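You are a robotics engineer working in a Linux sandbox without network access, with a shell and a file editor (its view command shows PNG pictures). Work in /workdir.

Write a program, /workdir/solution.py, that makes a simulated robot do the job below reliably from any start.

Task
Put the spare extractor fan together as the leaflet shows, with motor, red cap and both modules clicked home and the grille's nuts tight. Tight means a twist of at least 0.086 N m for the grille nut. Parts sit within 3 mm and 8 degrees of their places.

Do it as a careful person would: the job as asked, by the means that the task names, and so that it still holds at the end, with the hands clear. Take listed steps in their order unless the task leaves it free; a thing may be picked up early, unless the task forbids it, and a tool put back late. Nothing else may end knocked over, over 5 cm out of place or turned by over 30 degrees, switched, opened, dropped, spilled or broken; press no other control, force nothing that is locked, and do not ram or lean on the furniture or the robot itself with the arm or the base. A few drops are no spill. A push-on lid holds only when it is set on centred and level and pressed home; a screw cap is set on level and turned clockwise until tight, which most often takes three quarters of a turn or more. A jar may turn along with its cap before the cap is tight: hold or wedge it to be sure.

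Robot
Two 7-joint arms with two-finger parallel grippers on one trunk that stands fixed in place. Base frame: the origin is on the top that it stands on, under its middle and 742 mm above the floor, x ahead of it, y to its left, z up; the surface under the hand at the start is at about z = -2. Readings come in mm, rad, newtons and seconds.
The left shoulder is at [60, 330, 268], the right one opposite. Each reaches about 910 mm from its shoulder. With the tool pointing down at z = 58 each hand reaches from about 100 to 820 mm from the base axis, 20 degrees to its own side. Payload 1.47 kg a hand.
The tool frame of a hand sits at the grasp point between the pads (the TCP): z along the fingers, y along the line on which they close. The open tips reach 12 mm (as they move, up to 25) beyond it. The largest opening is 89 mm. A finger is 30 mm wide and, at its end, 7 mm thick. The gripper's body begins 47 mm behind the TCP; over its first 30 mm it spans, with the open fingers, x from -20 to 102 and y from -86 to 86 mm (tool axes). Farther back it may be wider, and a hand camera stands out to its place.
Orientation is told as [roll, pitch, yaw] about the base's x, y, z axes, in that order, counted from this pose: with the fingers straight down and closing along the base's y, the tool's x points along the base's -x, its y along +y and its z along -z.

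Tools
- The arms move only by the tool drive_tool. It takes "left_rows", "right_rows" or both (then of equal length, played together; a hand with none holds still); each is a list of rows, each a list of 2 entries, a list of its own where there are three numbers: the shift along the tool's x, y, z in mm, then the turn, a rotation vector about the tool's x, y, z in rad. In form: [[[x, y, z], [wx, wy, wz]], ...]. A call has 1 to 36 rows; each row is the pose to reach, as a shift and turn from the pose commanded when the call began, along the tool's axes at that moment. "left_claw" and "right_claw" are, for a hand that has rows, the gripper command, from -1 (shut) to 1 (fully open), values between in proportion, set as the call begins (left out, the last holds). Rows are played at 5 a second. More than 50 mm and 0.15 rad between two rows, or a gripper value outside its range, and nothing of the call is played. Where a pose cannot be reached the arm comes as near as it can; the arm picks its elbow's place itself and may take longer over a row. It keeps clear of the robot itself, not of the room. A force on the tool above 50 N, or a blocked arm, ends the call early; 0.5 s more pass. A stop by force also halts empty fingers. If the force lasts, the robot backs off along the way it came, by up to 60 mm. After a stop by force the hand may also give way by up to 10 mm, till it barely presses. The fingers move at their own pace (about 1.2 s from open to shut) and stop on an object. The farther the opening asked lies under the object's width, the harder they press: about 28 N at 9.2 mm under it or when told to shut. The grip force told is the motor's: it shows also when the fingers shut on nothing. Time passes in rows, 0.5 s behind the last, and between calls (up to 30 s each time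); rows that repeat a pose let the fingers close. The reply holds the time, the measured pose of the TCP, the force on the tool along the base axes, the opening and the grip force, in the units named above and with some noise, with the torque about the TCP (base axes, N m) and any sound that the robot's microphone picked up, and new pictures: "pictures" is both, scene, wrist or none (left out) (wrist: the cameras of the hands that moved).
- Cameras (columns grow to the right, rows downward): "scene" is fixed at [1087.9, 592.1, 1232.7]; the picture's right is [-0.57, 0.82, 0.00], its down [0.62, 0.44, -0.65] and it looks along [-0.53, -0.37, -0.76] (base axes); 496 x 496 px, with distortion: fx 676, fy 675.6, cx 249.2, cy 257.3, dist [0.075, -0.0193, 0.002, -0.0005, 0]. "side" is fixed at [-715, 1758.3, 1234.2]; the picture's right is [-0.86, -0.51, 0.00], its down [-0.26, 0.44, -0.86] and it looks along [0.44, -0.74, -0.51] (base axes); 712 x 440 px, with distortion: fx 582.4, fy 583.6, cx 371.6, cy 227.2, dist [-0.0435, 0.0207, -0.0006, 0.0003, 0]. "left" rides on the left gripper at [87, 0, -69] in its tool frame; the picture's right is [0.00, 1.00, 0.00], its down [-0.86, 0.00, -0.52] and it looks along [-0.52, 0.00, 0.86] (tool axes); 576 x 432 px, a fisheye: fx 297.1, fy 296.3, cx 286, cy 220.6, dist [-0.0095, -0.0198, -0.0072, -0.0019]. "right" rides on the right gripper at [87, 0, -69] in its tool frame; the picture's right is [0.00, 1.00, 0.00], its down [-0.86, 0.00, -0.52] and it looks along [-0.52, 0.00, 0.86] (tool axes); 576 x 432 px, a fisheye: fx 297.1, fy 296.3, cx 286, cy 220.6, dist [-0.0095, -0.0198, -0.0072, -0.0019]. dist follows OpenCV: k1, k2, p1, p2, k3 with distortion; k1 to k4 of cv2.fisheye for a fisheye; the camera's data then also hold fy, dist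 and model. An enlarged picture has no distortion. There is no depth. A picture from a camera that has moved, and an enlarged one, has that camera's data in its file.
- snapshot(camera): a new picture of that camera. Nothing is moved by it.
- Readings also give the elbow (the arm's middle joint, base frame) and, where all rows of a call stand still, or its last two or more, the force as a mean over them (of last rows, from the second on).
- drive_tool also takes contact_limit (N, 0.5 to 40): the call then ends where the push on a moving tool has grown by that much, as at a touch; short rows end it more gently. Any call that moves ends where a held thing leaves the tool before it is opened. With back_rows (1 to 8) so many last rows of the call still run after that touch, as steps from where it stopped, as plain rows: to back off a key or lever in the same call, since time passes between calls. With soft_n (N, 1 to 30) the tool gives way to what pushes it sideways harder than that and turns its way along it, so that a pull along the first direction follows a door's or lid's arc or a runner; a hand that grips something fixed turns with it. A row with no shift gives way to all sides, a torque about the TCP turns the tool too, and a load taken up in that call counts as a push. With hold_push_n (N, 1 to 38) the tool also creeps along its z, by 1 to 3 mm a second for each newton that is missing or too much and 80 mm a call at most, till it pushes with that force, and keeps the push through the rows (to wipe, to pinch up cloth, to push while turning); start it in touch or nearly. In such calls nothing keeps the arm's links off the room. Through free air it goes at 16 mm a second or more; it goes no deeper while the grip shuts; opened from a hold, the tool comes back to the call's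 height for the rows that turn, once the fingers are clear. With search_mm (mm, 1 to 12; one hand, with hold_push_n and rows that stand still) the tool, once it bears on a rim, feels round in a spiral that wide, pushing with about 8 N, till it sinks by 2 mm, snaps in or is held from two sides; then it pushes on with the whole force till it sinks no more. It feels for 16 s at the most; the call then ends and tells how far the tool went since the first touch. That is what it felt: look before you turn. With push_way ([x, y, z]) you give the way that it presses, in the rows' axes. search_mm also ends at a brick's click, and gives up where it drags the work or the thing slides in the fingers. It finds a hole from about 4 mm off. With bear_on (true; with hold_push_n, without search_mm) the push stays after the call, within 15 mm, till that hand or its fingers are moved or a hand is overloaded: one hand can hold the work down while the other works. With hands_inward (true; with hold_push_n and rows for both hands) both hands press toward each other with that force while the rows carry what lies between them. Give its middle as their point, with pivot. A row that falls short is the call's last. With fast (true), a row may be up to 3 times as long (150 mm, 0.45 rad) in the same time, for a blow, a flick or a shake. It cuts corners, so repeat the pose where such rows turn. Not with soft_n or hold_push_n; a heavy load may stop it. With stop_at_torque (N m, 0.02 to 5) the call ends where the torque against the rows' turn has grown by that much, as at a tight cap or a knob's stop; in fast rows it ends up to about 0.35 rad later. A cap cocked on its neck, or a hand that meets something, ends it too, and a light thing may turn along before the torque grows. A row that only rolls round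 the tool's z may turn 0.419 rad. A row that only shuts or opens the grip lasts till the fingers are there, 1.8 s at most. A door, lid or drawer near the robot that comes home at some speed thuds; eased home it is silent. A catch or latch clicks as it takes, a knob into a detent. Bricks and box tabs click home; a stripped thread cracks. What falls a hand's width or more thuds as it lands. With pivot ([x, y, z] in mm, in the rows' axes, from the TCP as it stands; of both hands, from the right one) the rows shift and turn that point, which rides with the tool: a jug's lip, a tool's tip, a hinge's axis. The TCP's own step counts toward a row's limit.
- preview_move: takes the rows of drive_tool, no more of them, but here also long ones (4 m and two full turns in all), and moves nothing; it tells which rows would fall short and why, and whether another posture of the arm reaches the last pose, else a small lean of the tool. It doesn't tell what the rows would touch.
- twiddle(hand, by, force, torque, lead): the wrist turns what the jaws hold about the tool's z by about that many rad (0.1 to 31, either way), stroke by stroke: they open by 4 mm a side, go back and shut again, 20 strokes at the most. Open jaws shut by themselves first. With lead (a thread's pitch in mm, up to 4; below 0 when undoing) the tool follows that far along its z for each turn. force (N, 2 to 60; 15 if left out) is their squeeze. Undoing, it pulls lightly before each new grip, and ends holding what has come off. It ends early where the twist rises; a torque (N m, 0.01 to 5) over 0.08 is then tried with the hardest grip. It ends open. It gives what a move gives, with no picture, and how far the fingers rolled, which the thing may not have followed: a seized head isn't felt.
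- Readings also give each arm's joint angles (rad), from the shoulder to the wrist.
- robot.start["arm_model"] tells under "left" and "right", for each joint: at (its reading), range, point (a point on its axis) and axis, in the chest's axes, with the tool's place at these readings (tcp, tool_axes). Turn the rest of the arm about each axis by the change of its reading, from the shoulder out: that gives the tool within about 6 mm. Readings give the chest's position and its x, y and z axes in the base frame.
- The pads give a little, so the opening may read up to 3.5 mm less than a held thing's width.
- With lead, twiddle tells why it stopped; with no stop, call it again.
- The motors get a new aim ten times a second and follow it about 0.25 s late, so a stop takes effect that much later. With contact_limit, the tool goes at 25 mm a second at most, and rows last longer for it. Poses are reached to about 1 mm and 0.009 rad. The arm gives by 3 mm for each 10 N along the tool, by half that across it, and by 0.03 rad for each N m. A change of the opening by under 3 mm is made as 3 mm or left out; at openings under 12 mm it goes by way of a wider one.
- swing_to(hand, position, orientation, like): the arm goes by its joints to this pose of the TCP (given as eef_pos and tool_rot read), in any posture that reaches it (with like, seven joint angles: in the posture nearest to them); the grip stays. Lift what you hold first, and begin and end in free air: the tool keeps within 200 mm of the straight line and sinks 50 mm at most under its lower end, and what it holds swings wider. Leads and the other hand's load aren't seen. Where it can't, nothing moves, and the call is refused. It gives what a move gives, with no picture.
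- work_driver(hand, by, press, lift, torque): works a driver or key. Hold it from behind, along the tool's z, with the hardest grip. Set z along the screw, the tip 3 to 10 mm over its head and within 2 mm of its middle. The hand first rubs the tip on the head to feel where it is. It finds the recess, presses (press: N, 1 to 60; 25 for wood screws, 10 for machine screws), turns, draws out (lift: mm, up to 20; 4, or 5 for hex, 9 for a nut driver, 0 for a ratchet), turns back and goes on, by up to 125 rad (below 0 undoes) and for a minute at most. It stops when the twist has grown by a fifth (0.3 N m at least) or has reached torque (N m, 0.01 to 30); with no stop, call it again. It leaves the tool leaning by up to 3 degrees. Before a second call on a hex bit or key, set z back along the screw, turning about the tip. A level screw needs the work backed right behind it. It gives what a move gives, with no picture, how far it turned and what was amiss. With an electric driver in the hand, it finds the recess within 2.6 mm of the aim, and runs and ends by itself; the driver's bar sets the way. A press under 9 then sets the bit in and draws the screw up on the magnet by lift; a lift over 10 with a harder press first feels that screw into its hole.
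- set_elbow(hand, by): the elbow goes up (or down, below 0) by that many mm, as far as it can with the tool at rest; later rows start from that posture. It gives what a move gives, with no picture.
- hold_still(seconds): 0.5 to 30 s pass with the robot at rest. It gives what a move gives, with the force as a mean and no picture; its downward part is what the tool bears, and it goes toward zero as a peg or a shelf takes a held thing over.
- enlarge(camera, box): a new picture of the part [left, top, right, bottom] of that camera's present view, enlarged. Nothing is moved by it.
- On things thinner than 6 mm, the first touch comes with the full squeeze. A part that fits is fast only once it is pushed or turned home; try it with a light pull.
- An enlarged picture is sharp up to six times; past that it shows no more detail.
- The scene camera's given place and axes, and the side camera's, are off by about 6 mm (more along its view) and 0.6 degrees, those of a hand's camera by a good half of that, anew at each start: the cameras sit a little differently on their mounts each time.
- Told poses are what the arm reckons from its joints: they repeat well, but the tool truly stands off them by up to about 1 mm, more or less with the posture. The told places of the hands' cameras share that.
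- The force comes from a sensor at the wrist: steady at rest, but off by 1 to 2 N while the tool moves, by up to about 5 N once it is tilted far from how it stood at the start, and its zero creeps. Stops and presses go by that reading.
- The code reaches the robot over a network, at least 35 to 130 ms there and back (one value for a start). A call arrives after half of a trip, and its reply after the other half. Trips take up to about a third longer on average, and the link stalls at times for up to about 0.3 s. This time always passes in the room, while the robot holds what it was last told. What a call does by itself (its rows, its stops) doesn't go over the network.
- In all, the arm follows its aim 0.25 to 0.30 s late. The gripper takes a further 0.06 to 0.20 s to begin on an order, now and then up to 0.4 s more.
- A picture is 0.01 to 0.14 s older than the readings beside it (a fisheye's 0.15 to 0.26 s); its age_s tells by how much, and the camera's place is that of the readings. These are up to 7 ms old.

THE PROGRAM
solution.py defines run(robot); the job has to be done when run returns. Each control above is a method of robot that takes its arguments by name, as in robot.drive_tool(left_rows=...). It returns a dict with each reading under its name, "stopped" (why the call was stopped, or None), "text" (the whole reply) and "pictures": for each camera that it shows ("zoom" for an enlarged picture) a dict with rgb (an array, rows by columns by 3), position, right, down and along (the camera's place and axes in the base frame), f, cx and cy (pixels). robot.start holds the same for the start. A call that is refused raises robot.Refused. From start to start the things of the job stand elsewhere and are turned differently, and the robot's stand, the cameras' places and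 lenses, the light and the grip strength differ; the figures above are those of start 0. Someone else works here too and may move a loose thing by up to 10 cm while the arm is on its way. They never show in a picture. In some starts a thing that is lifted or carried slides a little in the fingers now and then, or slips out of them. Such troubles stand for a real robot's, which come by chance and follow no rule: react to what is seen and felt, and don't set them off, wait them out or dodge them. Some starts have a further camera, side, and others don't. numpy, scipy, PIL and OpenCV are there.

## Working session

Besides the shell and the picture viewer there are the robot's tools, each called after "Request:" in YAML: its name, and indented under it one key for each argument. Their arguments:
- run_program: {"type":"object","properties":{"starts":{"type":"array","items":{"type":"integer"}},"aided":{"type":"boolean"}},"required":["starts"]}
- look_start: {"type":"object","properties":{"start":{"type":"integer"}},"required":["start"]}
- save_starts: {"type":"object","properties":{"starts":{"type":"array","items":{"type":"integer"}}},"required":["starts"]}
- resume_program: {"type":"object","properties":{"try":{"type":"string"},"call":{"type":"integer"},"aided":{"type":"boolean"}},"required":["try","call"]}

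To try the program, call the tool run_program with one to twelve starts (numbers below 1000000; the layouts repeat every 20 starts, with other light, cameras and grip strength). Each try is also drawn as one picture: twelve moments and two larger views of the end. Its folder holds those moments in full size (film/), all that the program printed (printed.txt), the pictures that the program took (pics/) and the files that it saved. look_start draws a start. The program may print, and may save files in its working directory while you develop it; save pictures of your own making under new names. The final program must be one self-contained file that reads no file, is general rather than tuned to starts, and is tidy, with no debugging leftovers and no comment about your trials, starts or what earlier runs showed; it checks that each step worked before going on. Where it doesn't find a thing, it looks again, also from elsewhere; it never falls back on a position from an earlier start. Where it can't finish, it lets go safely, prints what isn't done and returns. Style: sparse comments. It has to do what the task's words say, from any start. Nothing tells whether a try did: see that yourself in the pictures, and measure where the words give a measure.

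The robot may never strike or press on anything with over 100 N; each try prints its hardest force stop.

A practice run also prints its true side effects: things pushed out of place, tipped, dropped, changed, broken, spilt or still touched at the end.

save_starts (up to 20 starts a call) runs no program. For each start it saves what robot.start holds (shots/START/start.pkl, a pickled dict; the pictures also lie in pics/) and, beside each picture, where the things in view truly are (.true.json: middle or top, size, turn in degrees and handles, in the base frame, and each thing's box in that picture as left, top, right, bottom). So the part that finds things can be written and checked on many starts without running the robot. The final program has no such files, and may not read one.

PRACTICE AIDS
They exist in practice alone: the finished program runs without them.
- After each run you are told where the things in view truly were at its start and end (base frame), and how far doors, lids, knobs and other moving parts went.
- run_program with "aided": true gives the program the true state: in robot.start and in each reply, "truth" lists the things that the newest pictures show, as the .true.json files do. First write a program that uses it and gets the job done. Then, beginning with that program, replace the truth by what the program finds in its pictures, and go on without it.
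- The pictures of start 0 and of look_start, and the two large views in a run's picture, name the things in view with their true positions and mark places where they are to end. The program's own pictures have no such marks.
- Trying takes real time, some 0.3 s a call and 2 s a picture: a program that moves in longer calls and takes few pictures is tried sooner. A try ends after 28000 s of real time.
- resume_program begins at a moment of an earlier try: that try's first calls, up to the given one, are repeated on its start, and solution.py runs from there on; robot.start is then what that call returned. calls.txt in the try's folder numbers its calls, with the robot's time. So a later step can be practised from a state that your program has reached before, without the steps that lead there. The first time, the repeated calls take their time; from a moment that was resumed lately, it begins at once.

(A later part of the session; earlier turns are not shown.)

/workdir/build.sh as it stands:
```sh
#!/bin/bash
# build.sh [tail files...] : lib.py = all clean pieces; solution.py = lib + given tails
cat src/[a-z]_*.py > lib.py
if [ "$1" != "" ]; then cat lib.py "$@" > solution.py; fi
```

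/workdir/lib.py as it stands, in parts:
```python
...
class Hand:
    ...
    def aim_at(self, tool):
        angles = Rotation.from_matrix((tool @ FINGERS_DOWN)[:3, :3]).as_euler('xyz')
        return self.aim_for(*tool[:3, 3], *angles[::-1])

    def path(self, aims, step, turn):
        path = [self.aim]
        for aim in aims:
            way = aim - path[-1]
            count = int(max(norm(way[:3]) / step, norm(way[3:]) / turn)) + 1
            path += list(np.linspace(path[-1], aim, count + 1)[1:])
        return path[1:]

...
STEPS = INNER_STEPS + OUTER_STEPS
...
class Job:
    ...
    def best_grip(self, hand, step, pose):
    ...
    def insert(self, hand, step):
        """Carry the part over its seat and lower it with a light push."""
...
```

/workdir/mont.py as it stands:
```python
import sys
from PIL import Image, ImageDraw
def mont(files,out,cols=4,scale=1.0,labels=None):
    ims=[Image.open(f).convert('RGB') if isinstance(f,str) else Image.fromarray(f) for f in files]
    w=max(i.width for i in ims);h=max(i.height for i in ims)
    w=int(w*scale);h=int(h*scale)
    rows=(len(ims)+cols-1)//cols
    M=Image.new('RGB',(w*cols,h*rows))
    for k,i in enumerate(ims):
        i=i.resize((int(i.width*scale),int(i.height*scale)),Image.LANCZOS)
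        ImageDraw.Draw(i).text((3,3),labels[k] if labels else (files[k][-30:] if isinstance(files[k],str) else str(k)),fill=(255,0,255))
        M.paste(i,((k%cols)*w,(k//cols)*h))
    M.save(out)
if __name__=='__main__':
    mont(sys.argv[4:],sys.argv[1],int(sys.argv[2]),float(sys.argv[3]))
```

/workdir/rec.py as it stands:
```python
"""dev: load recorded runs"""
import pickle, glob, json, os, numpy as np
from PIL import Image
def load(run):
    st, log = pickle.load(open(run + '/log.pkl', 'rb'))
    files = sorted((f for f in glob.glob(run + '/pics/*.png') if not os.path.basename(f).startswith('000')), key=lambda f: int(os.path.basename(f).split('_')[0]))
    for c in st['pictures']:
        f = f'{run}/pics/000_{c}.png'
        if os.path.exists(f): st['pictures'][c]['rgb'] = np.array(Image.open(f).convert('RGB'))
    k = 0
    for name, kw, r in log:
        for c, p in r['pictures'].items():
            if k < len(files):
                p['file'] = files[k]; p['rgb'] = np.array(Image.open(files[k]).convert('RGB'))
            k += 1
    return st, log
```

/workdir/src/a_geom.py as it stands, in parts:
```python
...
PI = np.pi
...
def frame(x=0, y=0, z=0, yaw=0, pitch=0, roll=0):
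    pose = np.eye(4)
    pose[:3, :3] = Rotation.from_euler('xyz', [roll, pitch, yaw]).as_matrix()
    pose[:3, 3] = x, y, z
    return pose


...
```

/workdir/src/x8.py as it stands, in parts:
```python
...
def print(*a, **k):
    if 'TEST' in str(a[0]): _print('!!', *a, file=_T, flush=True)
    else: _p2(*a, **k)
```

```bash
cd /workdir && cat > /tmp/t.py <<'E'
import sys; sys.path.insert(0,'/workdir')
from c1 import *
st,log=rec.load('runs/026_start0')
class R:
    start=st
    def preview_move(s,**k): return {'text':''}
j=Job(R())
j.housing=frame(400,0,-2,0.1)
h=j.left; h.table=-2
for step in STEPS[:7]:
  for pose in (frame(380,250,22,0.5,PI/2), frame(380,250,22,2.5,PI/2), frame(380,125,15,1.0,1.2), frame(380,250,30,1.0,PI)):
    if not step.shape.tips_over: continue
    t=time.time()
    g=j.best_grip(h,step,pose)
    print(step.name, g.width, round(g.cost,2), h.aim_at(pose@g.tool), round(time.time()-t,1))
E
python3 /tmp/t.py
```

```text
motor 40 0.63 [396.72 259.13  33.83   3.64  -0.33   0.  ] 0.2
motor 40 0.57 [366.49 260.1   34.36   5.64  -0.15  -0.  ] 0.2
motor 40 1.45 [389.21 139.34  40.71   4.14  -0.15   0.  ] 0.2
motor 40 8.25 [374.67 247.25  25.97   0.48  -0.5    0.  ] 0.2
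red cap 24 0.57 [389.03 254.93  38.46   3.64  -0.15   0.  ] 0.1
red cap 24 0.57 [371.76 256.16  38.46   5.64  -0.15  -0.  ] 0.1
red cap 24 0.8 [389.16 139.27  35.56   4.14  -0.5    0.  ] 0.1
red cap 24 8.25 [366.92 243.25  49.14   0.48  -0.5    0.  ] 0.1
damp sensor module 24 0.57 [394.84 258.1   34.61   3.64  -0.15   0.  ] 0.0
damp sensor module 24 0.57 [366.46 260.12  34.61   5.64  -0.15  -0.  ] 0.0
damp sensor module 24 1.3 [387.55 136.76  40.94   4.14  -0.     0.  ] 0.0
damp sensor module 24 8.25 [376.06 243.87  28.34   1.    -0.5    0.  ] 0.0
timer module 24 0.8 [398.42 260.06  32.97   3.64  -0.5    0.  ] 0.0
timer module 24 0.57 [366.49 260.1   34.36   5.64  -0.15  -0.  ] 0.0
timer module 24 1.3 [387.55 136.76  40.94   4.14  -0.     0.  ] 0.0
timer module 24 8.25 [376.06 243.87  28.34   1.    -0.5    0.  ] 0.0
first nut 26 0.57 [389.09 254.96  37.57   3.64  -0.15   0.  ] 0.1
first nut 26 0.57 [371.71 256.2   37.57   5.64  -0.15  -0.  ] 0.1
first nut 26 0.8 [388.97 138.96  34.62   4.14  -0.5    0.  ] 0.1
first nut 26 8.25 [368.92 244.28  44.82   0.48  -0.5    0.  ] 0.1
```

```bash
cd /workdir && ./build.sh && cp lib.py solution.py && cp -r src src_bak5
```

```text
(no output)
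```

Request:
run_program:
  starts: [40,44,48,54]

```text
start 40: the program ran to its end; ended at 744 s after 471 calls; force stops 0; side effects: none; picture: runs/027_start40/film.png
truly, at the start (base frame, mm): spare fan housing middle [346.0, 60.0, 45.0], turned -87.0 degrees; fan impeller middle [419.0, 393.0, 15.0], turned -83.0 degrees; fan grille middle [332.0, -208.0, 26.0], turned -81.0 degrees; fan motor middle [313.0, 262.0, 35.0], turned -83.0 degrees; impeller cap middle [306.0, 332.0, 11.0], turned -83.0 degrees; timer module middle [297.0, 401.0, 21.0], turned -83.0 degrees; damp sensor module middle [434.0, 278.0, 21.0], turned -83.0 degrees; grille nut middle [203.0, -177.0, 12.0], turned -81.0 degrees; grille nut middle [218.0, -276.0, 12.0], turned -81.0 degrees; fan parts tray middle [366.0, 335.0, 6.0], turned -83.0 degrees; fan cover tray middle [287.0, -215.0, 6.0], turned -81.0 degrees; fan leaflet middle [617.0, 66.0, 132.0], turned -95.0 degrees
truly, at the end (base frame, mm): spare fan housing middle [345.0, 65.0, 45.0], turned -88.0 degrees; fan impeller middle [345.0, 65.0, 47.0], turned -88.0 degrees; fan grille middle [345.0, 66.0, 72.0], turned -88.0 degrees; fan motor middle [342.0, 65.0, 35.0], turned -88.0 degrees; impeller cap middle [345.0, 65.0, 66.0], turned -80.0 degrees; timer module middle [342.0, 138.0, 53.0], turned -88.0 degrees; damp sensor module middle [347.0, -8.0, 53.0], turned -87.0 degrees; grille nut middle [402.0, -7.0, 86.0], turned -89.0 degrees; grille nut middle [287.0, 137.0, 86.0], turned 1.0 degrees; fan parts tray middle [366.0, 335.0, 6.0], turned -83.0 degrees; fan cover tray middle [287.0, -215.0, 6.0], turned -81.0 degrees
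The fan is put together.

start 44: the program ran to its end; ended at 915 s after 514 calls; force stops 0; side effects: none; picture: runs/027_start44/film.png
truly, at the start (base frame, mm): spare fan housing middle [374.0, -77.0, 43.0], turned 83.0 degrees; fan impeller middle [420.0, 232.0, 13.0], turned -95.0 degrees; fan grille middle [357.0, -370.0, 24.0], turned -100.0 degrees; fan motor middle [288.0, 127.0, 33.0], turned -95.0 degrees; impeller cap middle [296.0, 197.0, 9.0], turned -95.0 degrees; timer module middle [303.0, 267.0, 19.0], turned -95.0 degrees; damp sensor module middle [410.0, 116.0, 19.0], turned -95.0 degrees; grille nut middle [245.0, -298.0, 10.0], turned -100.0 degrees; grille nut middle [227.0, -397.0, 10.0], turned -100.0 degrees; fan leaflet middle [611.0, -86.0, 130.0], turned -91.0 degrees; fan cover tray middle [312.0, -362.0, 4.0], turned -100.0 degrees; fan parts tray middle [356.0, 187.0, 4.0], turned -95.0 degrees
truly, at the end (base frame, mm): spare fan housing middle [372.0, -75.0, 43.0], turned 81.0 degrees; fan impeller middle [372.0, -77.0, 45.0], turned 82.0 degrees; fan grille middle [372.0, -76.0, 70.0], turned 81.0 degrees; fan motor middle [374.0, -76.0, 33.0], turned 81.0 degrees; impeller cap middle [372.0, -75.0, 64.0], turned -104.0 degrees; timer module middle [361.0, -148.0, 51.0], turned 81.0 degrees; damp sensor module middle [383.0, -3.0, 51.0], turned 82.0 degrees; grille nut middle [415.0, -157.0, 84.0], turned -62.0 degrees; grille nut middle [329.0, 6.0, 84.0], turned -3.0 degrees; fan cover tray middle [312.0, -362.0, 4.0], turned -100.0 degrees; fan parts tray middle [356.0, 187.0, 4.0], turned -95.0 degrees
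truly, parts that move: teal welcome box left inner wall turns from 90 (shut) to 0 (open) degrees: -0 at the start, -0 to -0 on the way, -0 at the end
Trying the damp sensor module again: the damp sensor module is not where it was.
Trying the grille again: the grille slipped out of the fingers.
The fan is put together.

start 48: the program ran to its end; ended at 731 s after 456 calls; force stops 0; side effects: none; picture: runs/027_start48/film.png
truly, at the start (base frame, mm): spare fan housing middle [330.0, 64.0, 44.0], turned -95.0 degrees; fan impeller middle [394.0, 367.0, 14.0], turned -94.0 degrees; fan grille middle [339.0, -212.0, 25.0], turned -103.0 degrees; fan motor middle [263.0, 260.0, 34.0], turned -94.0 degrees; impeller cap middle [271.0, 330.0, 11.0], turned -94.0 degrees; timer module middle [276.0, 400.0, 20.0], turned -94.0 degrees; damp sensor module middle [385.0, 252.0, 20.0], turned -94.0 degrees; grille nut middle [230.0, -136.0, 11.0], turned -103.0 degrees; grille nut middle [207.0, -233.0, 11.0], turned -103.0 degrees; fan parts tray middle [330.0, 321.0, 5.0], turned -94.0 degrees; fan leaflet middle [597.0, 85.0, 132.0], turned -89.0 degrees; fan cover tray middle [295.0, -202.0, 5.0], turned -103.0 degrees
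truly, at the end (base frame, mm): spare fan housing middle [329.0, 61.0, 44.0], turned -97.0 degrees; fan impeller middle [329.0, 62.0, 46.0], turned -97.0 degrees; fan grille middle [329.0, 61.0, 71.0], turned -97.0 degrees; fan motor middle [326.0, 61.0, 34.0], turned -97.0 degrees; impeller cap middle [329.0, 61.0, 65.0], turned -101.0 degrees; timer module middle [337.0, 133.0, 53.0], turned -97.0 degrees; damp sensor module middle [320.0, -11.0, 53.0], turned -97.0 degrees; grille nut middle [374.0, -19.0, 85.0], turned -120.0 degrees; grille nut middle [283.0, 141.0, 85.0], turned -31.0 degrees; fan parts tray middle [330.0, 321.0, 5.0], turned -94.0 degrees; fan cover tray middle [295.0, -202.0, 5.0], turned -103.0 degrees
truly, parts that move: teal welcome box left inner wall turns from 90 (shut) to 0 (open) degrees: -0 at the start, -0 to -0 on the way, -0 at the end
The fan is put together.

start 54: the program ran to its end; ended at 738 s after 466 calls; force stops 0; side effects: none; picture: runs/027_start54/film.png
truly, at the start (base frame, mm): spare fan housing middle [343.0, 117.0, 37.0], turned -101.0 degrees; fan impeller middle [425.0, 419.0, 7.0], turned -89.0 degrees; fan grille middle [317.0, -141.0, 18.0], turned -83.0 degrees; fan motor middle [304.0, 301.0, 27.0], turned -89.0 degrees; impeller cap middle [305.0, 371.0, 4.0], turned -89.0 degrees; timer module middle [304.0, 441.0, 14.0], turned -89.0 degrees; damp sensor module middle [426.0, 303.0, 14.0], turned -89.0 degrees; grille nut middle [189.0, -105.0, 4.0], turned -83.0 degrees; grille nut middle [201.0, -205.0, 4.0], turned -83.0 degrees; fan parts tray middle [365.0, 367.0, -2.0], turned -89.0 degrees; fan leaflet middle [607.0, 81.0, 125.0], turned -95.0 degrees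; fan cover tray middle [273.0, -146.0, -2.0], turned -83.0 degrees
truly, at the end (base frame, mm): spare fan housing middle [343.0, 117.0, 37.0], turned -102.0 degrees; fan impeller middle [343.0, 118.0, 40.0], turned -102.0 degrees; fan grille middle [343.0, 117.0, 64.0], turned -102.0 degrees; fan motor middle [341.0, 118.0, 28.0], turned -102.0 degrees; impeller cap middle [343.0, 117.0, 59.0], turned -82.0 degrees; timer module middle [358.0, 188.0, 46.0], turned -102.0 degrees; damp sensor module middle [327.0, 46.0, 46.0], turned -102.0 degrees; grille nut middle [381.0, 33.0, 78.0], turned -106.0 degrees; grille nut middle [305.0, 201.0, 78.0], turned 8.0 degrees; fan parts tray middle [365.0, 367.0, -2.0], turned -89.0 degrees; fan cover tray middle [273.0, -146.0, -2.0], turned -83.0 degrees
Trying the red cap again: the red cap is not where it was.
The fan is put together.
```

View /workdir/runs/027_start44/film.png

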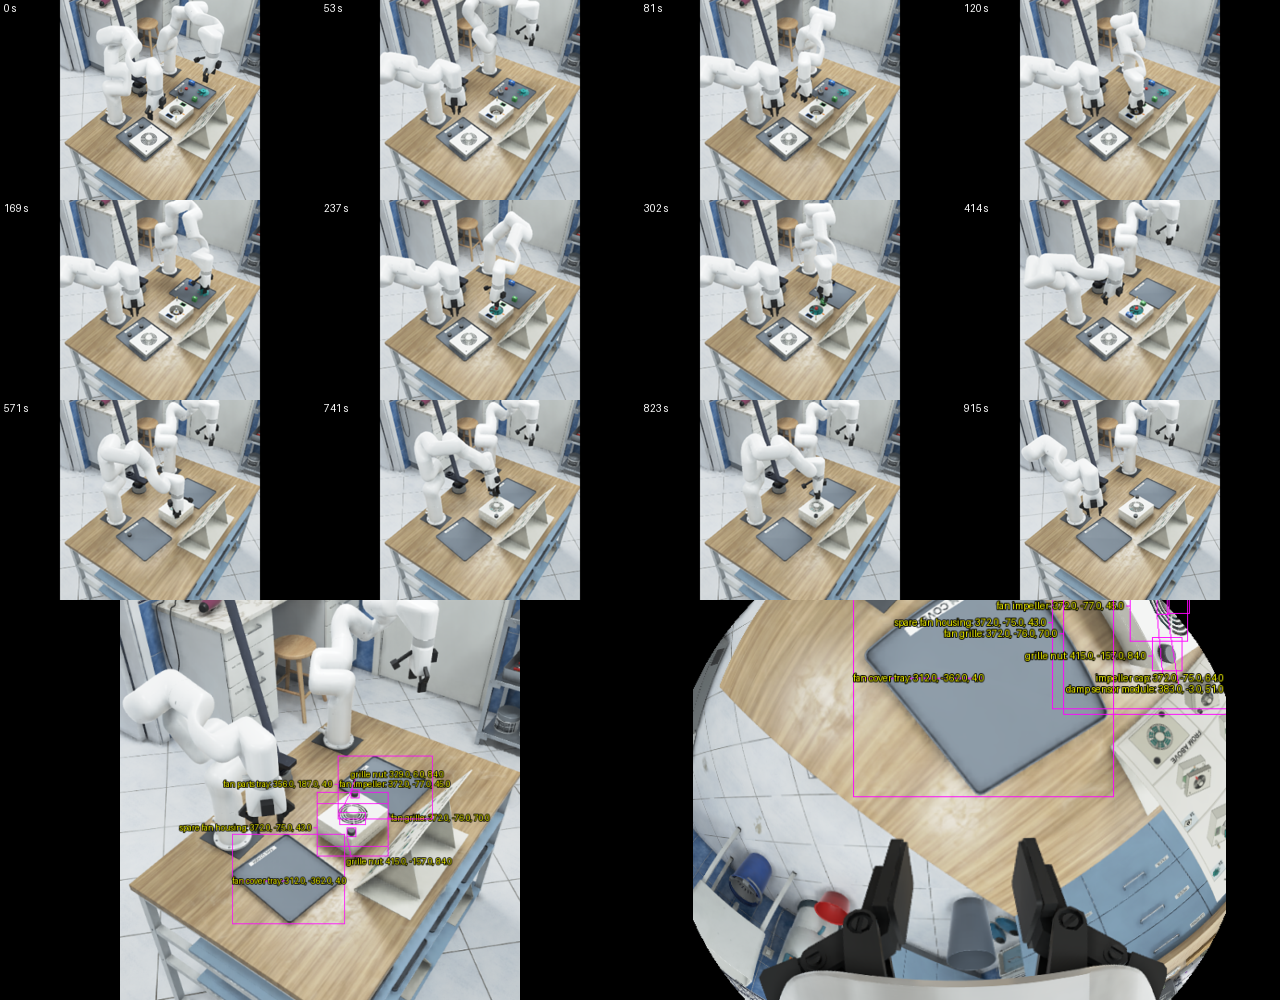

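```bash
cd /workdir && ./build.sh src/devtail.py src/x8.py && ls runs/027_start44
```

```text
calls.txt
film
film.png
pics
printed.txt
solution.py
```

Request:
run_program:
  starts: [0,3,7,12]
  aided: true

```text
start 0: the program ran to its end; ended at 969 s after 510 calls; force stops 0; side effects: none; picture: runs/028_start0/film.png
truly, at the start (base frame, mm): spare fan housing middle [346.0, 60.0, 43.0], turned -87.0 degrees; fan impeller middle [419.0, 393.0, 13.0], turned -83.0 degrees; fan grille middle [332.0, -208.0, 24.0], turned -81.0 degrees; fan motor middle [313.0, 262.0, 33.0], turned -83.0 degrees; impeller cap middle [306.0, 332.0, 9.0], turned -83.0 degrees; timer module middle [297.0, 401.0, 19.0], turned -83.0 degrees; damp sensor module middle [434.0, 278.0, 19.0], turned -83.0 degrees; grille nut middle [203.0, -177.0, 10.0], turned -81.0 degrees; grille nut middle [218.0, -276.0, 10.0], turned -81.0 degrees; fan leaflet middle [617.0, 66.0, 130.0], turned -95.0 degrees; fan parts tray middle [366.0, 335.0, 4.0], turned -83.0 degrees; fan cover tray middle [287.0, -215.0, 4.0], turned -81.0 degrees
truly, at the end (base frame, mm): spare fan housing middle [343.0, 64.0, 43.0], turned -88.0 degrees; fan impeller middle [344.0, 64.0, 45.0], turned -139.0 degrees; fan grille middle [344.0, 64.0, 70.0], turned -88.0 degrees; fan motor middle [341.0, 64.0, 33.0], turned -88.0 degrees; impeller cap middle [343.0, 64.0, 64.0], turned -80.0 degrees; timer module middle [340.0, 137.0, 51.0], turned -88.0 degrees; damp sensor module middle [346.0, -9.0, 51.0], turned -87.0 degrees; grille nut middle [401.0, -8.0, 89.0], turned -173.0 degrees; grille nut middle [285.0, 136.0, 89.0], turned -144.0 degrees; fan leaflet middle [617.0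, 66.0, 130.0], turned -95.0 degrees; fan cover tray middle [288.0, -215.0, 4.0], turned -81.0 degrees; fan parts tray middle [366.0, 334.0, 4.0], turned -83.0 degrees
truly, parts that move: teal welcome box left inner wall turns from 90 (shut) to 0 (open) degrees: -0 at the start, -0 to -0 on the way, -0 at the end
wall 1194 cpu 111

start 3: the program ran to its end; ended at 655 s after 343 calls; force stops 0; side effects: none; picture: runs/028_start3/film.png
truly, at the start (base frame, mm): spare fan housing middle [338.0, 48.0, 36.0], turned -88.0 degrees; fan impeller middle [387.0, 365.0, 6.0], turned -87.0 degrees; fan grille middle [335.0, -226.0, 17.0], turned -70.0 degrees; fan motor middle [270.0, 244.0, 26.0], turned -87.0 degrees; impeller cap middle [269.0, 314.0, 2.0], turned -87.0 degrees; timer module middle [266.0, 384.0, 12.0], turned -87.0 degrees; damp sensor module middle [392.0, 249.0, 12.0], turned -87.0 degrees; grille nut middle [202.0, -221.0, 3.0], turned -70.0 degrees; grille nut middle [236.0, -315.0, 3.0], turned -70.0 degrees; fan leaflet middle [596.0, 80.0, 123.0], turned -87.0 degrees; fan parts tray middle [329.0, 312.0, -3.0], turned -87.0 degrees; fan cover tray middle [292.0, -242.0, -3.0], turned -70.0 degrees
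truly, at the end (base frame, mm): spare fan housing middle [338.0, 48.0, 36.0], turned -88.0 degrees; fan impeller middle [339.0, 48.0, 38.0], turned -140.0 degrees; fan grille middle [335.0, -226.0, 17.0], turned -70.0 degrees; fan motor middle [335.0, 48.0, 26.0], turned -88.0 degrees; impeller cap middle [327.0, 117.0, 38.0], turned 180.0 degrees; timer module middle [266.0, 384.0, 12.0], turned -87.0 degrees; damp sensor module middle [392.0, 249.0, 12.0], turned -87.0 degrees; grille nut middle [202.0, -221.0, 3.0], turned -70.0 degrees; grille nut middle [236.0, -315.0, 3.0], turned -70.0 degrees; fan leaflet middle [596.0, 80.0, 123.0], turned -87.0 degrees; fan parts tray middle [329.0, 312.0, -3.0], turned -87.0 degrees; fan cover tray middle [292.0, -242.0, -3.0], turned -70.0 degrees; guest washing tub middle [548.0, 3.0, -164.0], turned -102.0 degrees
truly, parts that move: teal welcome box left inner wall turns from 90 (shut) to 0 (open) degrees: -0 at the start, -0 to -0 on the way, -0 at the end
GIVEUP the red cap was not found
wall 755 cpu 105

start 7: the program ran to its end; ended at 1259 s after 609 calls; force stops 0; side effects: none; picture: runs/028_start7/film.png
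truly, at the start (base frame, mm): spare fan housing middle [338.0, -58.0, 35.0], turned -95.0 degrees; fan impeller middle [417.0, 255.0, 5.0], turned -88.0 degrees; fan grille middle [377.0, -333.0, 16.0], turned -95.0 degrees; fan motor middle [300.0, 134.0, 25.0], turned -88.0 degrees; impeller cap middle [299.0, 204.0, 2.0], turned -88.0 degrees; timer module middle [296.0, 274.0, 11.0], turned -88.0 degrees; damp sensor module middle [422.0, 139.0, 11.0], turned -88.0 degrees; grille nut middle [259.0, -273.0, 2.0], turned -95.0 degrees; grille nut middle [251.0, -373.0, 2.0], turned -95.0 degrees; fan cover tray middle [333.0, -330.0, -4.0], turned -95.0 degrees; fan leaflet middle [615.0, -59.0, 123.0], turned -93.0 degrees; fan parts tray middle [359.0, 202.0, -4.0], turned -88.0 degrees
truly, at the end (base frame, mm): spare fan housing middle [339.0, -57.0, 35.0], turned -97.0 degrees; fan impeller middle [338.0, -56.0, 37.0], turned -46.0 degrees; fan grille middle [339.0, -57.0, 62.0], turned -97.0 degrees; fan motor middle [336.0, -56.0, 25.0], turned -101.0 degrees; impeller cap middle [339.0, -57.0, 57.0], turned -95.0 degrees; timer module middle [348.0, 16.0, 45.0], turned -97.0 degrees; damp sensor module middle [329.0, -129.0, 44.0], turned -97.0 degrees; grille nut middle [293.0, 23.0, 82.0], turned -141.0 degrees; grille nut middle [384.0, -137.0, 82.0], turned -148.0 degrees; fan leaflet middle [620.0, -59.0, 123.0], turned -94.0 degrees; fan cover tray middle [333.0, -330.0, -4.0], turned -95.0 degrees; fan parts tray middle [359.0, 202.0, -4.0], turned -88.0 degrees
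Trying the damp sensor module again: the fingers met something on their way to the damp sensor module.
Trying the damp sensor module again: the fingers met something on their way to the damp sensor module.
Trying the damp sensor module again: the fingers met something on their way to the damp sensor module.
Trying the damp sensor module again: the left hand was stopped: stopped in row 3 (left hand): the force on the tool changed by as much as was asked; the commanded pose now lies on the row's line, as far along as the tool got.
Trying the first nut again: the right hand was stopped: out of reach.
wall 1523 cpu 197

start 12: the program ran to its end; ended at 775 s after 371 calls; force stops 0; side effects: none; picture: runs/028_start12/film.png
truly, at the start (base frame, mm): spare fan housing middle [348.0, -69.0, 43.0], turned -76.0 degrees; fan impeller middle [375.0, 254.0, 13.0], turned -82.0 degrees; fan grille middle [383.0, -344.0, 24.0], turned -88.0 degrees; fan motor middle [271.0, 122.0, 33.0], turned -82.0 degrees; impeller cap middle [263.0, 192.0, 10.0], turned -82.0 degrees; timer module middle [253.0, 261.0, 19.0], turned -82.0 degrees; damp sensor module middle [392.0, 140.0, 19.0], turned -82.0 degrees; grille nut middle [259.0, -298.0, 10.0], turned -88.0 degrees; grille nut middle [262.0, -398.0, 10.0], turned -88.0 degrees; fan leaflet middle [622.0, -25.0, 130.0], turned -85.0 degrees; fan cover tray middle [338.0, -345.0, 4.0], turned -88.0 degrees; fan parts tray middle [323.0, 196.0, 4.0], turned -82.0 degrees
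truly, at the end (base frame, mm): spare fan housing middle [348.0, -68.0, 43.0], turned -76.0 degrees; fan impeller middle [348.0, -68.0, 45.0], turned -76.0 degrees; fan grille middle [383.0, -344.0, 24.0], turned -88.0 degrees; fan motor middle [346.0, -69.0, 33.0], turned -76.0 degrees; impeller cap middle [348.0, -68.0, 64.0], turned -80.0 degrees; timer module middle [258.0, 258.0, 19.0], turned -81.0 degrees; damp sensor module middle [465.0, 57.0, 10.0], turned 3.0 degrees; grille nut middle [259.0, -298.0, 10.0], turned -88.0 degrees; grille nut middle [262.0, -398.0, 10.0], turned -88.0 degrees; fan cover tray middle [338.0, -345.0, 4.0], turned -88.0 degrees; fan leaflet middle [622.0, -25.0, 130.0], turned -85.0 degrees; fan parts tray middle [329.0, 193.0, 4.0], turned -81.0 degrees
Trying the red cap again: the red cap is not where it was.
GIVEUP the damp sensor module was not found
wall 967 cpu 192
```

```bash
cd /workdir && for s in 0 3 7 12; do echo "== $s"; grep -n "TEST\|inspect\|== set_upright\|GIVEUP\|== fit" runs/028_start$s/trace.txt | cut -c1-130; done
```

```text
== 0
33:== fit left motor
56:!! Trying the motor again: TEST drop at 0.4 h 62.
60:== fit left motor
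69:    fit 16 inspect motor 331.6 209.6 9.7 0.0 0.0 8.2 tilt 0 cpu 3 0.98
111:== fit left impeller
133:!! Trying the impeller again: TEST drop at 0.9 h 81.
137:== fit left impeller
148:    fit 32 inspect impeller 352.5 109.5 47.3 -0.2 -0.0 64.5 tilt 0 cpu 4 0.82
202:== fit left red cap
224:!! Trying the red cap again: TEST drop at 0.1 h 50.
228:== fit left red cap
236:    fit 66 inspect red cap 316.9 328.4 1.6 0.4 0.1 -120.0 tilt 0 cpu 5 0.99
278:== fit left damp sensor module
301:!! Trying the damp sensor module again: TEST drop at 0.7 h 80.
305:== fit left damp sensor module
313:    fit 81 inspect damp sensor module 415.3 77.2 48.0 -0.1 0.0 14.8 tilt 0 cpu 18 0.94
355:== fit left timer module
377:!! Trying the timer module again: TEST drop at 0.6 h 24.
381:== fit left timer module
389:    fit 96 inspect timer module 320.8 259.7 14.0 90.3 -0.1 20.7 tilt 90 cpu 15 0.92
403:== set_upright left timer module
420:    fit 102 inspect timer module 420.2 394.1 1.8 -0.0 -0.0 19.8 tilt 0 cpu 15 0.98
466:== fit right grille
490:!! Trying the grille again: TEST drop at 0.2 h 84.
495:== fit right grille
506:    fit 118 inspect grille 333.9 -174.6 6.4 2.5 -0.2 9.7 tilt 2 cpu 13 0.90
541:== fit right first nut
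564:!! Trying the first nut again: TEST drop at 0.3 h 32.
570:== fit right first nut
579:    fit 135 inspect nut 241.3 -175.2 2.4 -0.1 -0.0 0.0 tilt 0 cpu 5 0.96
611:== fit right second nut
634:!! Trying the second nut again: TEST drop at 0.4 h 35.
638:== fit right second nut
649:    fit 151 inspect nut 285.0 -125.0 2.5 0.9 0.1 119.9 tilt 1 cpu 9 0.95
== 3
33:== fit left motor
56:!! Trying the motor again: TEST drop at 0.4 h 62.
60:== fit left motor
70:    fit 16 inspect motor 322.5 176.5 -2.4 19.7 1.5 -1.0 tilt 20 cpu 6 0.84
84:== set_upright left motor
101:    fit 22 inspect motor 275.0 241.5 -5.3 0.0 -0.0 -7.2 tilt 0 cpu 3 0.98
148:== fit left impeller
170:!! Trying the impeller again: TEST drop at 0.8 h 80.
174:== fit left impeller
184:    fit 37 inspect impeller 351.4 130.5 41.5 -0.0 -0.1 62.8 tilt 0 cpu 4 0.88
217:== fit left red cap
239:!! Trying the red cap again: TEST drop at 0.8 h 79.
243:== fit left red cap
253:    fit 52 inspect red cap 324.8 118.3 36.1 0.5 45.2 -63.5 tilt 45 cpu 8 0.55
261:    fit 53 inspect red cap 348.2 66.0 72.5 -177.9 45.0 31.8 tilt 135 cpu 9 0.39
302:    fit 55 inspect red cap 323.7 111.9 35.6 8.6 42.0 63.0 tilt 43 cpu 8 0.50
310:    fit 56 inspect red cap 332.9 50.6 49.1 42.3 5.1 137.1 tilt 43 cpu 8 0.42
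321:    fit 58 inspect red cap 323.9 111.6 35.7 5.9 45.2 63.3 tilt 45 cpu 8 0.52
329:    fit 59 inspect red cap 351.7 24.3 78.6 -170.6 43.3 -74.3 tilt 136 cpu 8 0.45
340:    fit 61 inspect red cap 324.0 111.8 35.8 6.8 45.0 63.2 tilt 45 cpu 8 0.54
348:    fit 62 inspect red cap 351.4 31.9 70.8 -2.1 -44.3 95.4 tilt 44 cpu 8 0.45
359:    fit 64 inspect red cap 330.4 116.9 47.3 -1.8 58.2 68.5 tilt 58 cpu 7 0.51
367:    fit 65 inspect red cap 333.2 50.8 49.3 -6.4 41.3 42.7 tilt 42 cpu 7 0.41
368:!! GIVEUP the red cap was not found
== 7
33:== fit left motor
56:!! Trying the motor again: TEST drop at 0.1 h 50.
60:== fit left motor
71:    fit 17 inspect motor 302.8 135.7 -5.7 -0.0 0.2 -0.1 tilt 0 cpu 6 0.92
117:== fit left impeller
139:!! Trying the impeller again: TEST drop at 0.2 h 50.
143:== fit left impeller
152:    fit 33 inspect impeller 415.3 213.7 -5.0 0.0 0.3 -49.0 tilt 0 cpu 2 0.88
189:== fit left red cap
211:!! Trying the red cap again: TEST drop at 0.3 h 50.
215:== fit left red cap
226:    fit 53 inspect red cap 313.5 164.2 -5.8 0.2 0.4 -88.9 tilt 0 cpu 8 0.99
258:== fit left damp sensor module
281:!! Trying the damp sensor module again: TEST drop at 0.4 h 62.
285:== fit left damp sensor module
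294:    fit 69 inspect damp sensor module 428.2 25.8 6.6 -36.0 -89.4 -132.6 tilt 90 cpu 14 0.89
311:== fit left damp sensor module
321:    fit 76 inspect damp sensor module 428.0 25.9 6.9 77.3 89.5 88.9 tilt 90 cpu 14 0.87
338:== fit left damp sensor module
348:    fit 83 inspect damp sensor module 429.0 25.1 7.4 146.3 89.8 158.1 tilt 90 cpu 14 0.87
367:== fit left damp sensor module
376:    fit 90 inspect damp sensor module 444.5 29.3 22.5 178.2 -0.7 -168.2 tilt 178 cpu 14 0.86
392:== fit left damp sensor module
402:    fit 97 inspect damp sensor module 428.9 25.3 7.2 121.6 89.9 133.4 tilt 90 cpu 14 0.87
416:== set_upright left damp sensor module
434:    fit 104 inspect damp sensor module 304.7 208.8 -4.4 -1.0 -0.3 58.1 tilt 1 cpu 16 0.96
495:== fit left timer module
517:!! Trying the timer module again: TEST drop at 0.7 h 63.
521:== fit left timer module
530:    fit 138 inspect timer module 354.0 4.7 46.4 -131.0 -36.6 82.9 tilt 122 cpu 8 0.44
535:    fit 139 inspect timer module 362.9 11.3 53.0 175.3 44.5 -14.1 tilt 135 cpu 12 0.48
542:    fit 140 inspect timer module 333.3 133.7 -5.0 1.0 0.3 112.7 tilt 1 cpu 20 0.92
588:== fit right grille
613:!! Trying the grille again: TEST drop at 0.3 h 106.
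618:== fit right grille
628:    fit 158 inspect grille 366.0 -281.0 0.3 -0.0 3.8 -110.1 tilt 4 cpu 9 0.92
663:== fit right first nut
682:== fit right first nut
704:!! Trying the first nut again: TEST drop at 0.5 h 89.
710:== fit right first nut
721:    fit 179 inspect nut 276.0 -136.2 69.5 -0.2 0.1 -0.0 tilt 0 cpu 9 0.85
753:== fit right second nut
775:!! Trying the second nut again: TEST drop at 0.5 h 39.
779:== fit right second nut
788:    fit 194 inspect nut 324.3 -283.8 -4.4 -0.0 0.3 179.9 tilt 0 cpu 5 0.98
== 12
33:== fit left motor
56:!! Trying the motor again: TEST drop at 1.0 h 66.
60:== fit left motor
70:    fit 16 inspect motor 350.6 -63.7 12.4 29.3 -14.2 15.1 tilt 32 cpu 6 0.84
84:== set_upright left motor
100:    fit 22 inspect motor 273.7 121.7 2.8 0.2 0.7 -6.6 tilt 1 cpu 3 0.96
144:== fit left impeller
167:!! Trying the impeller again: TEST drop at 0.5 h 62.
171:== fit left impeller
179:    fit 37 inspect impeller 362.1 118.6 22.6 -2.1 -29.1 18.2 tilt 29 cpu 2 0.83
214:== fit left red cap
232:== fit left red cap
254:!! Trying the red cap again: TEST drop at 0.1 h 50.
258:== fit left red cap
266:    fit 57 inspect red cap 215.8 163.1 2.4 -0.6 0.1 -89.7 tilt 1 cpu 5 0.98
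313:== fit left damp sensor module
335:!! Trying the damp sensor module again: TEST drop at 0.4 h 62.
339:== fit left damp sensor module
347:    fit 72 inspect damp sensor module 388.4 7.8 32.9 -81.2 -74.5 3.0 tilt 88 cpu 11 0.38
354:    fit 73 inspect damp sensor module 412.7 93.2 24.3 -180.0 70.2 -80.8 tilt 110 cpu 17 0.27
359:    fit 74 inspect damp sensor module 317.3 -88.7 70.8 133.0 -10.1 58.2 tilt 132 cpu 18 0.45
364:    fit 75 inspect damp sensor module 359.4 -127.2 40.4 89.7 0.5 14.4 tilt 90 cpu 14 0.52
372:    fit 77 inspect damp sensor module 410.1 24.4 40.3 130.1 -0.1 -75.7 tilt 130 cpu 12 0.47
379:    fit 78 inspect damp sensor module 376.1 -158.5 41.3 -172.8 -81.4 98.3 tilt 98 cpu 13 0.47
387:    fit 80 inspect damp sensor module 389.9 23.1 47.6 -172.7 2.8 -77.7 tilt 172 cpu 8 0.36
394:    fit 81 inspect damp sensor module 371.2 -140.4 54.3 -179.4 6.9 105.0 tilt 173 cpu 13 0.47
402:    fit 83 inspect damp sensor module 394.3 53.5 38.7 142.4 -26.0 -20.0 tilt 135 cpu 13 0.38
409:    fit 84 inspect damp sensor module 353.7 -142.5 49.4 -90.0 -46.7 -75.7 tilt 90 cpu 13 0.43
417:    fit 86 inspect damp sensor module 412.8 48.1 16.1 136.8 -13.7 -157.8 tilt 135 cpu 13 0.33
424:    fit 87 inspect damp sensor module 371.5 -149.3 60.9 136.5 0.3 -166.0 tilt 137 cpu 14 0.45
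425:!! GIVEUP the damp sensor module was not found
```

```bash
cd /workdir && sed -n 333,348p runs/028_start12/trace.txt | cut -c1-170; cat show.py; ls runs/028_start12/pics | sed -n 1,200p | tr '\n' ' ' | cut -c1-2500
```

```text
261 L  rows=9 > 422.5 70.8 98.7 | 0.0 -0.004 0.162 F 0.3 -0.1 -0.6 Tz 0.01 w 24.0 g 28.7 t 456.4
262 L  rows=8 claw=-0.28 > 432.7 38.6 104.4 | 0.002 0.005 0.178 F 0.18 -0.49 0.06 Tz 0.01 w 32.1 g 0.0 t 458.6
!! Trying the damp sensor module again: TEST drop at 0.4 h 62.
== recover left
263 L  rows=1 claw=-0.01 > 432.7 38.6 104.4 | 0.002 0.005 0.178 F 0.1 -0.37 -0.02 Tz 0.02 w 44.0 g 0.1 t 459.8
264 L  rows=5 > 432.5 39.1 189.8 | 0.002 0.005 0.178 F -0.01 0.1 0.1 Tz 0.01 w 44.0 g 0.1 t 461.4
== fit left damp sensor module
265 L  rows=10 claw=1.0 > 335.4 159.8 299.9 | 0.004 0.183 -0.252 F -0.38 0.46 0.05 Tz 0.02 w 88.3 g 0.1 t 464.0
267 L  rows=8 claw=1.0 > 334.7 299.8 299.5 | -0.002 0.182 0.193 F -0.11 0.21 -0.02 Tz 0.02 w 88.3 g 0.2 t 466.4
    fit 71 locate_housing housing 348.9 -68.7 -1.0 -0.2 0.0 14.2 0.89
269 preview_move every row is in reach
270 L  rows=14 claw=1.0 > 327.9 28.0 153.5 | 0.002 -0.002 0.004 F 0.27 -0.47 -0.43 Tz 0.01 w 88.3 g 0.0 t 470.5
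272 preview_move every row is in reach
273 L  rows=22 claw=1.0 > 448.3 -41.7 153.1 | -0.002 0.0 2.093 F 0.17 -0.39 -0.08 Tz 0.01 w 88.3 g 0.0 t 475.8
    fit 72 inspect damp sensor module 388.4 7.8 32.9 -81.2 -74.5 3.0 tilt 88 cpu 11 0.38
275 preview_move every row is in reach
"""show.py run cols scale items... ; item = fN (fit) or N (call)"""
import sys,pickle
from c1 import *
import lib
run=sys.argv[1]; st,log=rec.load('runs/'+run); fits=pickle.load(open(f'runs/{run}/fits.pkl','rb'))
SH={s.name:s for s in vars(lib).values() if isinstance(s,Shape)}
pic=lambda n:list(log[n-1][2]['pictures'].values())[0]
L=[];lab=[]
for it in sys.argv[4:]:
    if it[0]=='f':
        who,name,p0,p,sh,vs=fits[int(it[1:])]
        for n,pose,bl in vs[-1:]:
            L.append(draw(SH[name],View(pic(n),pose,bl),p)); lab.append(f'{it} c{n} {who} {sh:.2f}')
    else: L.append(pic(int(it))['rgb']); lab.append(it)
mont(L,'v/m.png',int(sys.argv[2]),float(sys.argv[3]),lab)
000_left.json 000_left.png 000_right.json 000_right.png 000_scene.json 000_scene.png 000_side.json 000_side.png 004_right.json 004_right.png 006_right.json 006_right.png 007_zoom.json 007_zoom.png 010_zoom.json 010_zoom.png 012_zoom.json 012_zoom.png 015_zoom.json 015_zoom.png 023_right.json 023_right.png 027_zoom.json 027_zoom.png 030_zoom.json 030_zoom.png 032_zoom.json 032_zoom.png 040_left.json 040_left.png 044_left.json 044_left.png 047_left.json 047_left.png 048_zoom.json 048_zoom.png 051_zoom.json 051_zoom.png 054_zoom.json 054_zoom.png 059_zoom.json 059_zoom.png 067_left.json 067_left.png 069_left.json 069_left.png 073_zoom.json 073_zoom.png 076_zoom.json 076_zoom.png 080_zoom.json 080_zoom.png 084_zoom.json 084_zoom.png 087_zoom.json 087_zoom.png 103_left.json 103_left.png 105_left.json 105_left.png 108_zoom.json 108_zoom.png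 112_zoom.json 112_zoom.png 115_zoom.json 115_zoom.png 118_zoom.json 118_zoom.png 122_zoom.json 122_zoom.png 125_zoom.json 125_zoom.png 126_left.json 126_left.png 151_left.json 151_left.png 153_left.json 153_left.png 154_zoom.json 154_zoom.png 157_zoom.json 157_zoom.png 159_zoom.json 159_zoom.png 164_zoom.json 164_zoom.png 170_left.json 170_left.png 172_left.json 172_left.png 176_zoom.json 176_zoom.png 179_zoom.json 179_zoom.png 183_zoom.json 183_zoom.png 185_zoom.json 185_zoom.png 189_zoom.json 189_zoom.png 192_zoom.json 192_zoom.png 193_left.json 193_left.png 207_left.json 207_left.png 209_left.json 209_left.png 210_zoom.json 210_zoom.png 213_zoom.json 213_zoom.png 215_zoom.json 215_zoom.png 220_left.json 220_left.png 222_left.json 222_left.png 223_zoom.json 223_zoom.png 226_zoom.json 226_zoom.png 228_zoom.json 228_zoom.png 232_zoom.json 232_zoom.png 239_left.json 239_left.png 241_left.json 241_left.png 244_zoom.json 244_zoom.png 248_zoom.json 248_zoom.png 251_zoom.json 251_zoom.png 253_zoom.json 253_zoom.png 257_zoom.json 257_zoom.png 260_zoom.json 260_zoom.png 261_left.json 261_left.png 287_left.json 287_left.png 289_left.json 289_left.png 290_zoom.json 290_zoom.png 293_zoom.json 293_zoom.png 295_zoom.json 295_zoom.png 299_zoom.json 299_zoom.png 305_left.json 305_left.png 308_left.json 308_left.png 311_zoom.json 311_zoom.png 314_zoom.json 314_zoom.png 318_zoom.json 318_zoom.png 321_zoom.json 321_zoom.png 324_zoom.json 324_zoom.png 328_zoom.json 328_zoom.png 331_zoom.json 331_zoom.png 335_zoom.json 335_zoom.png 338_zoom.json 338_zoom.png 340_left.json 340_left.png 342_left.json 342_left.png 346_zoom.json 346_zoom.png 349_zo
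```

```bash
cd /workdir && python3 show.py 028_start12 2 1 266 268
```

```text
(no output)
```

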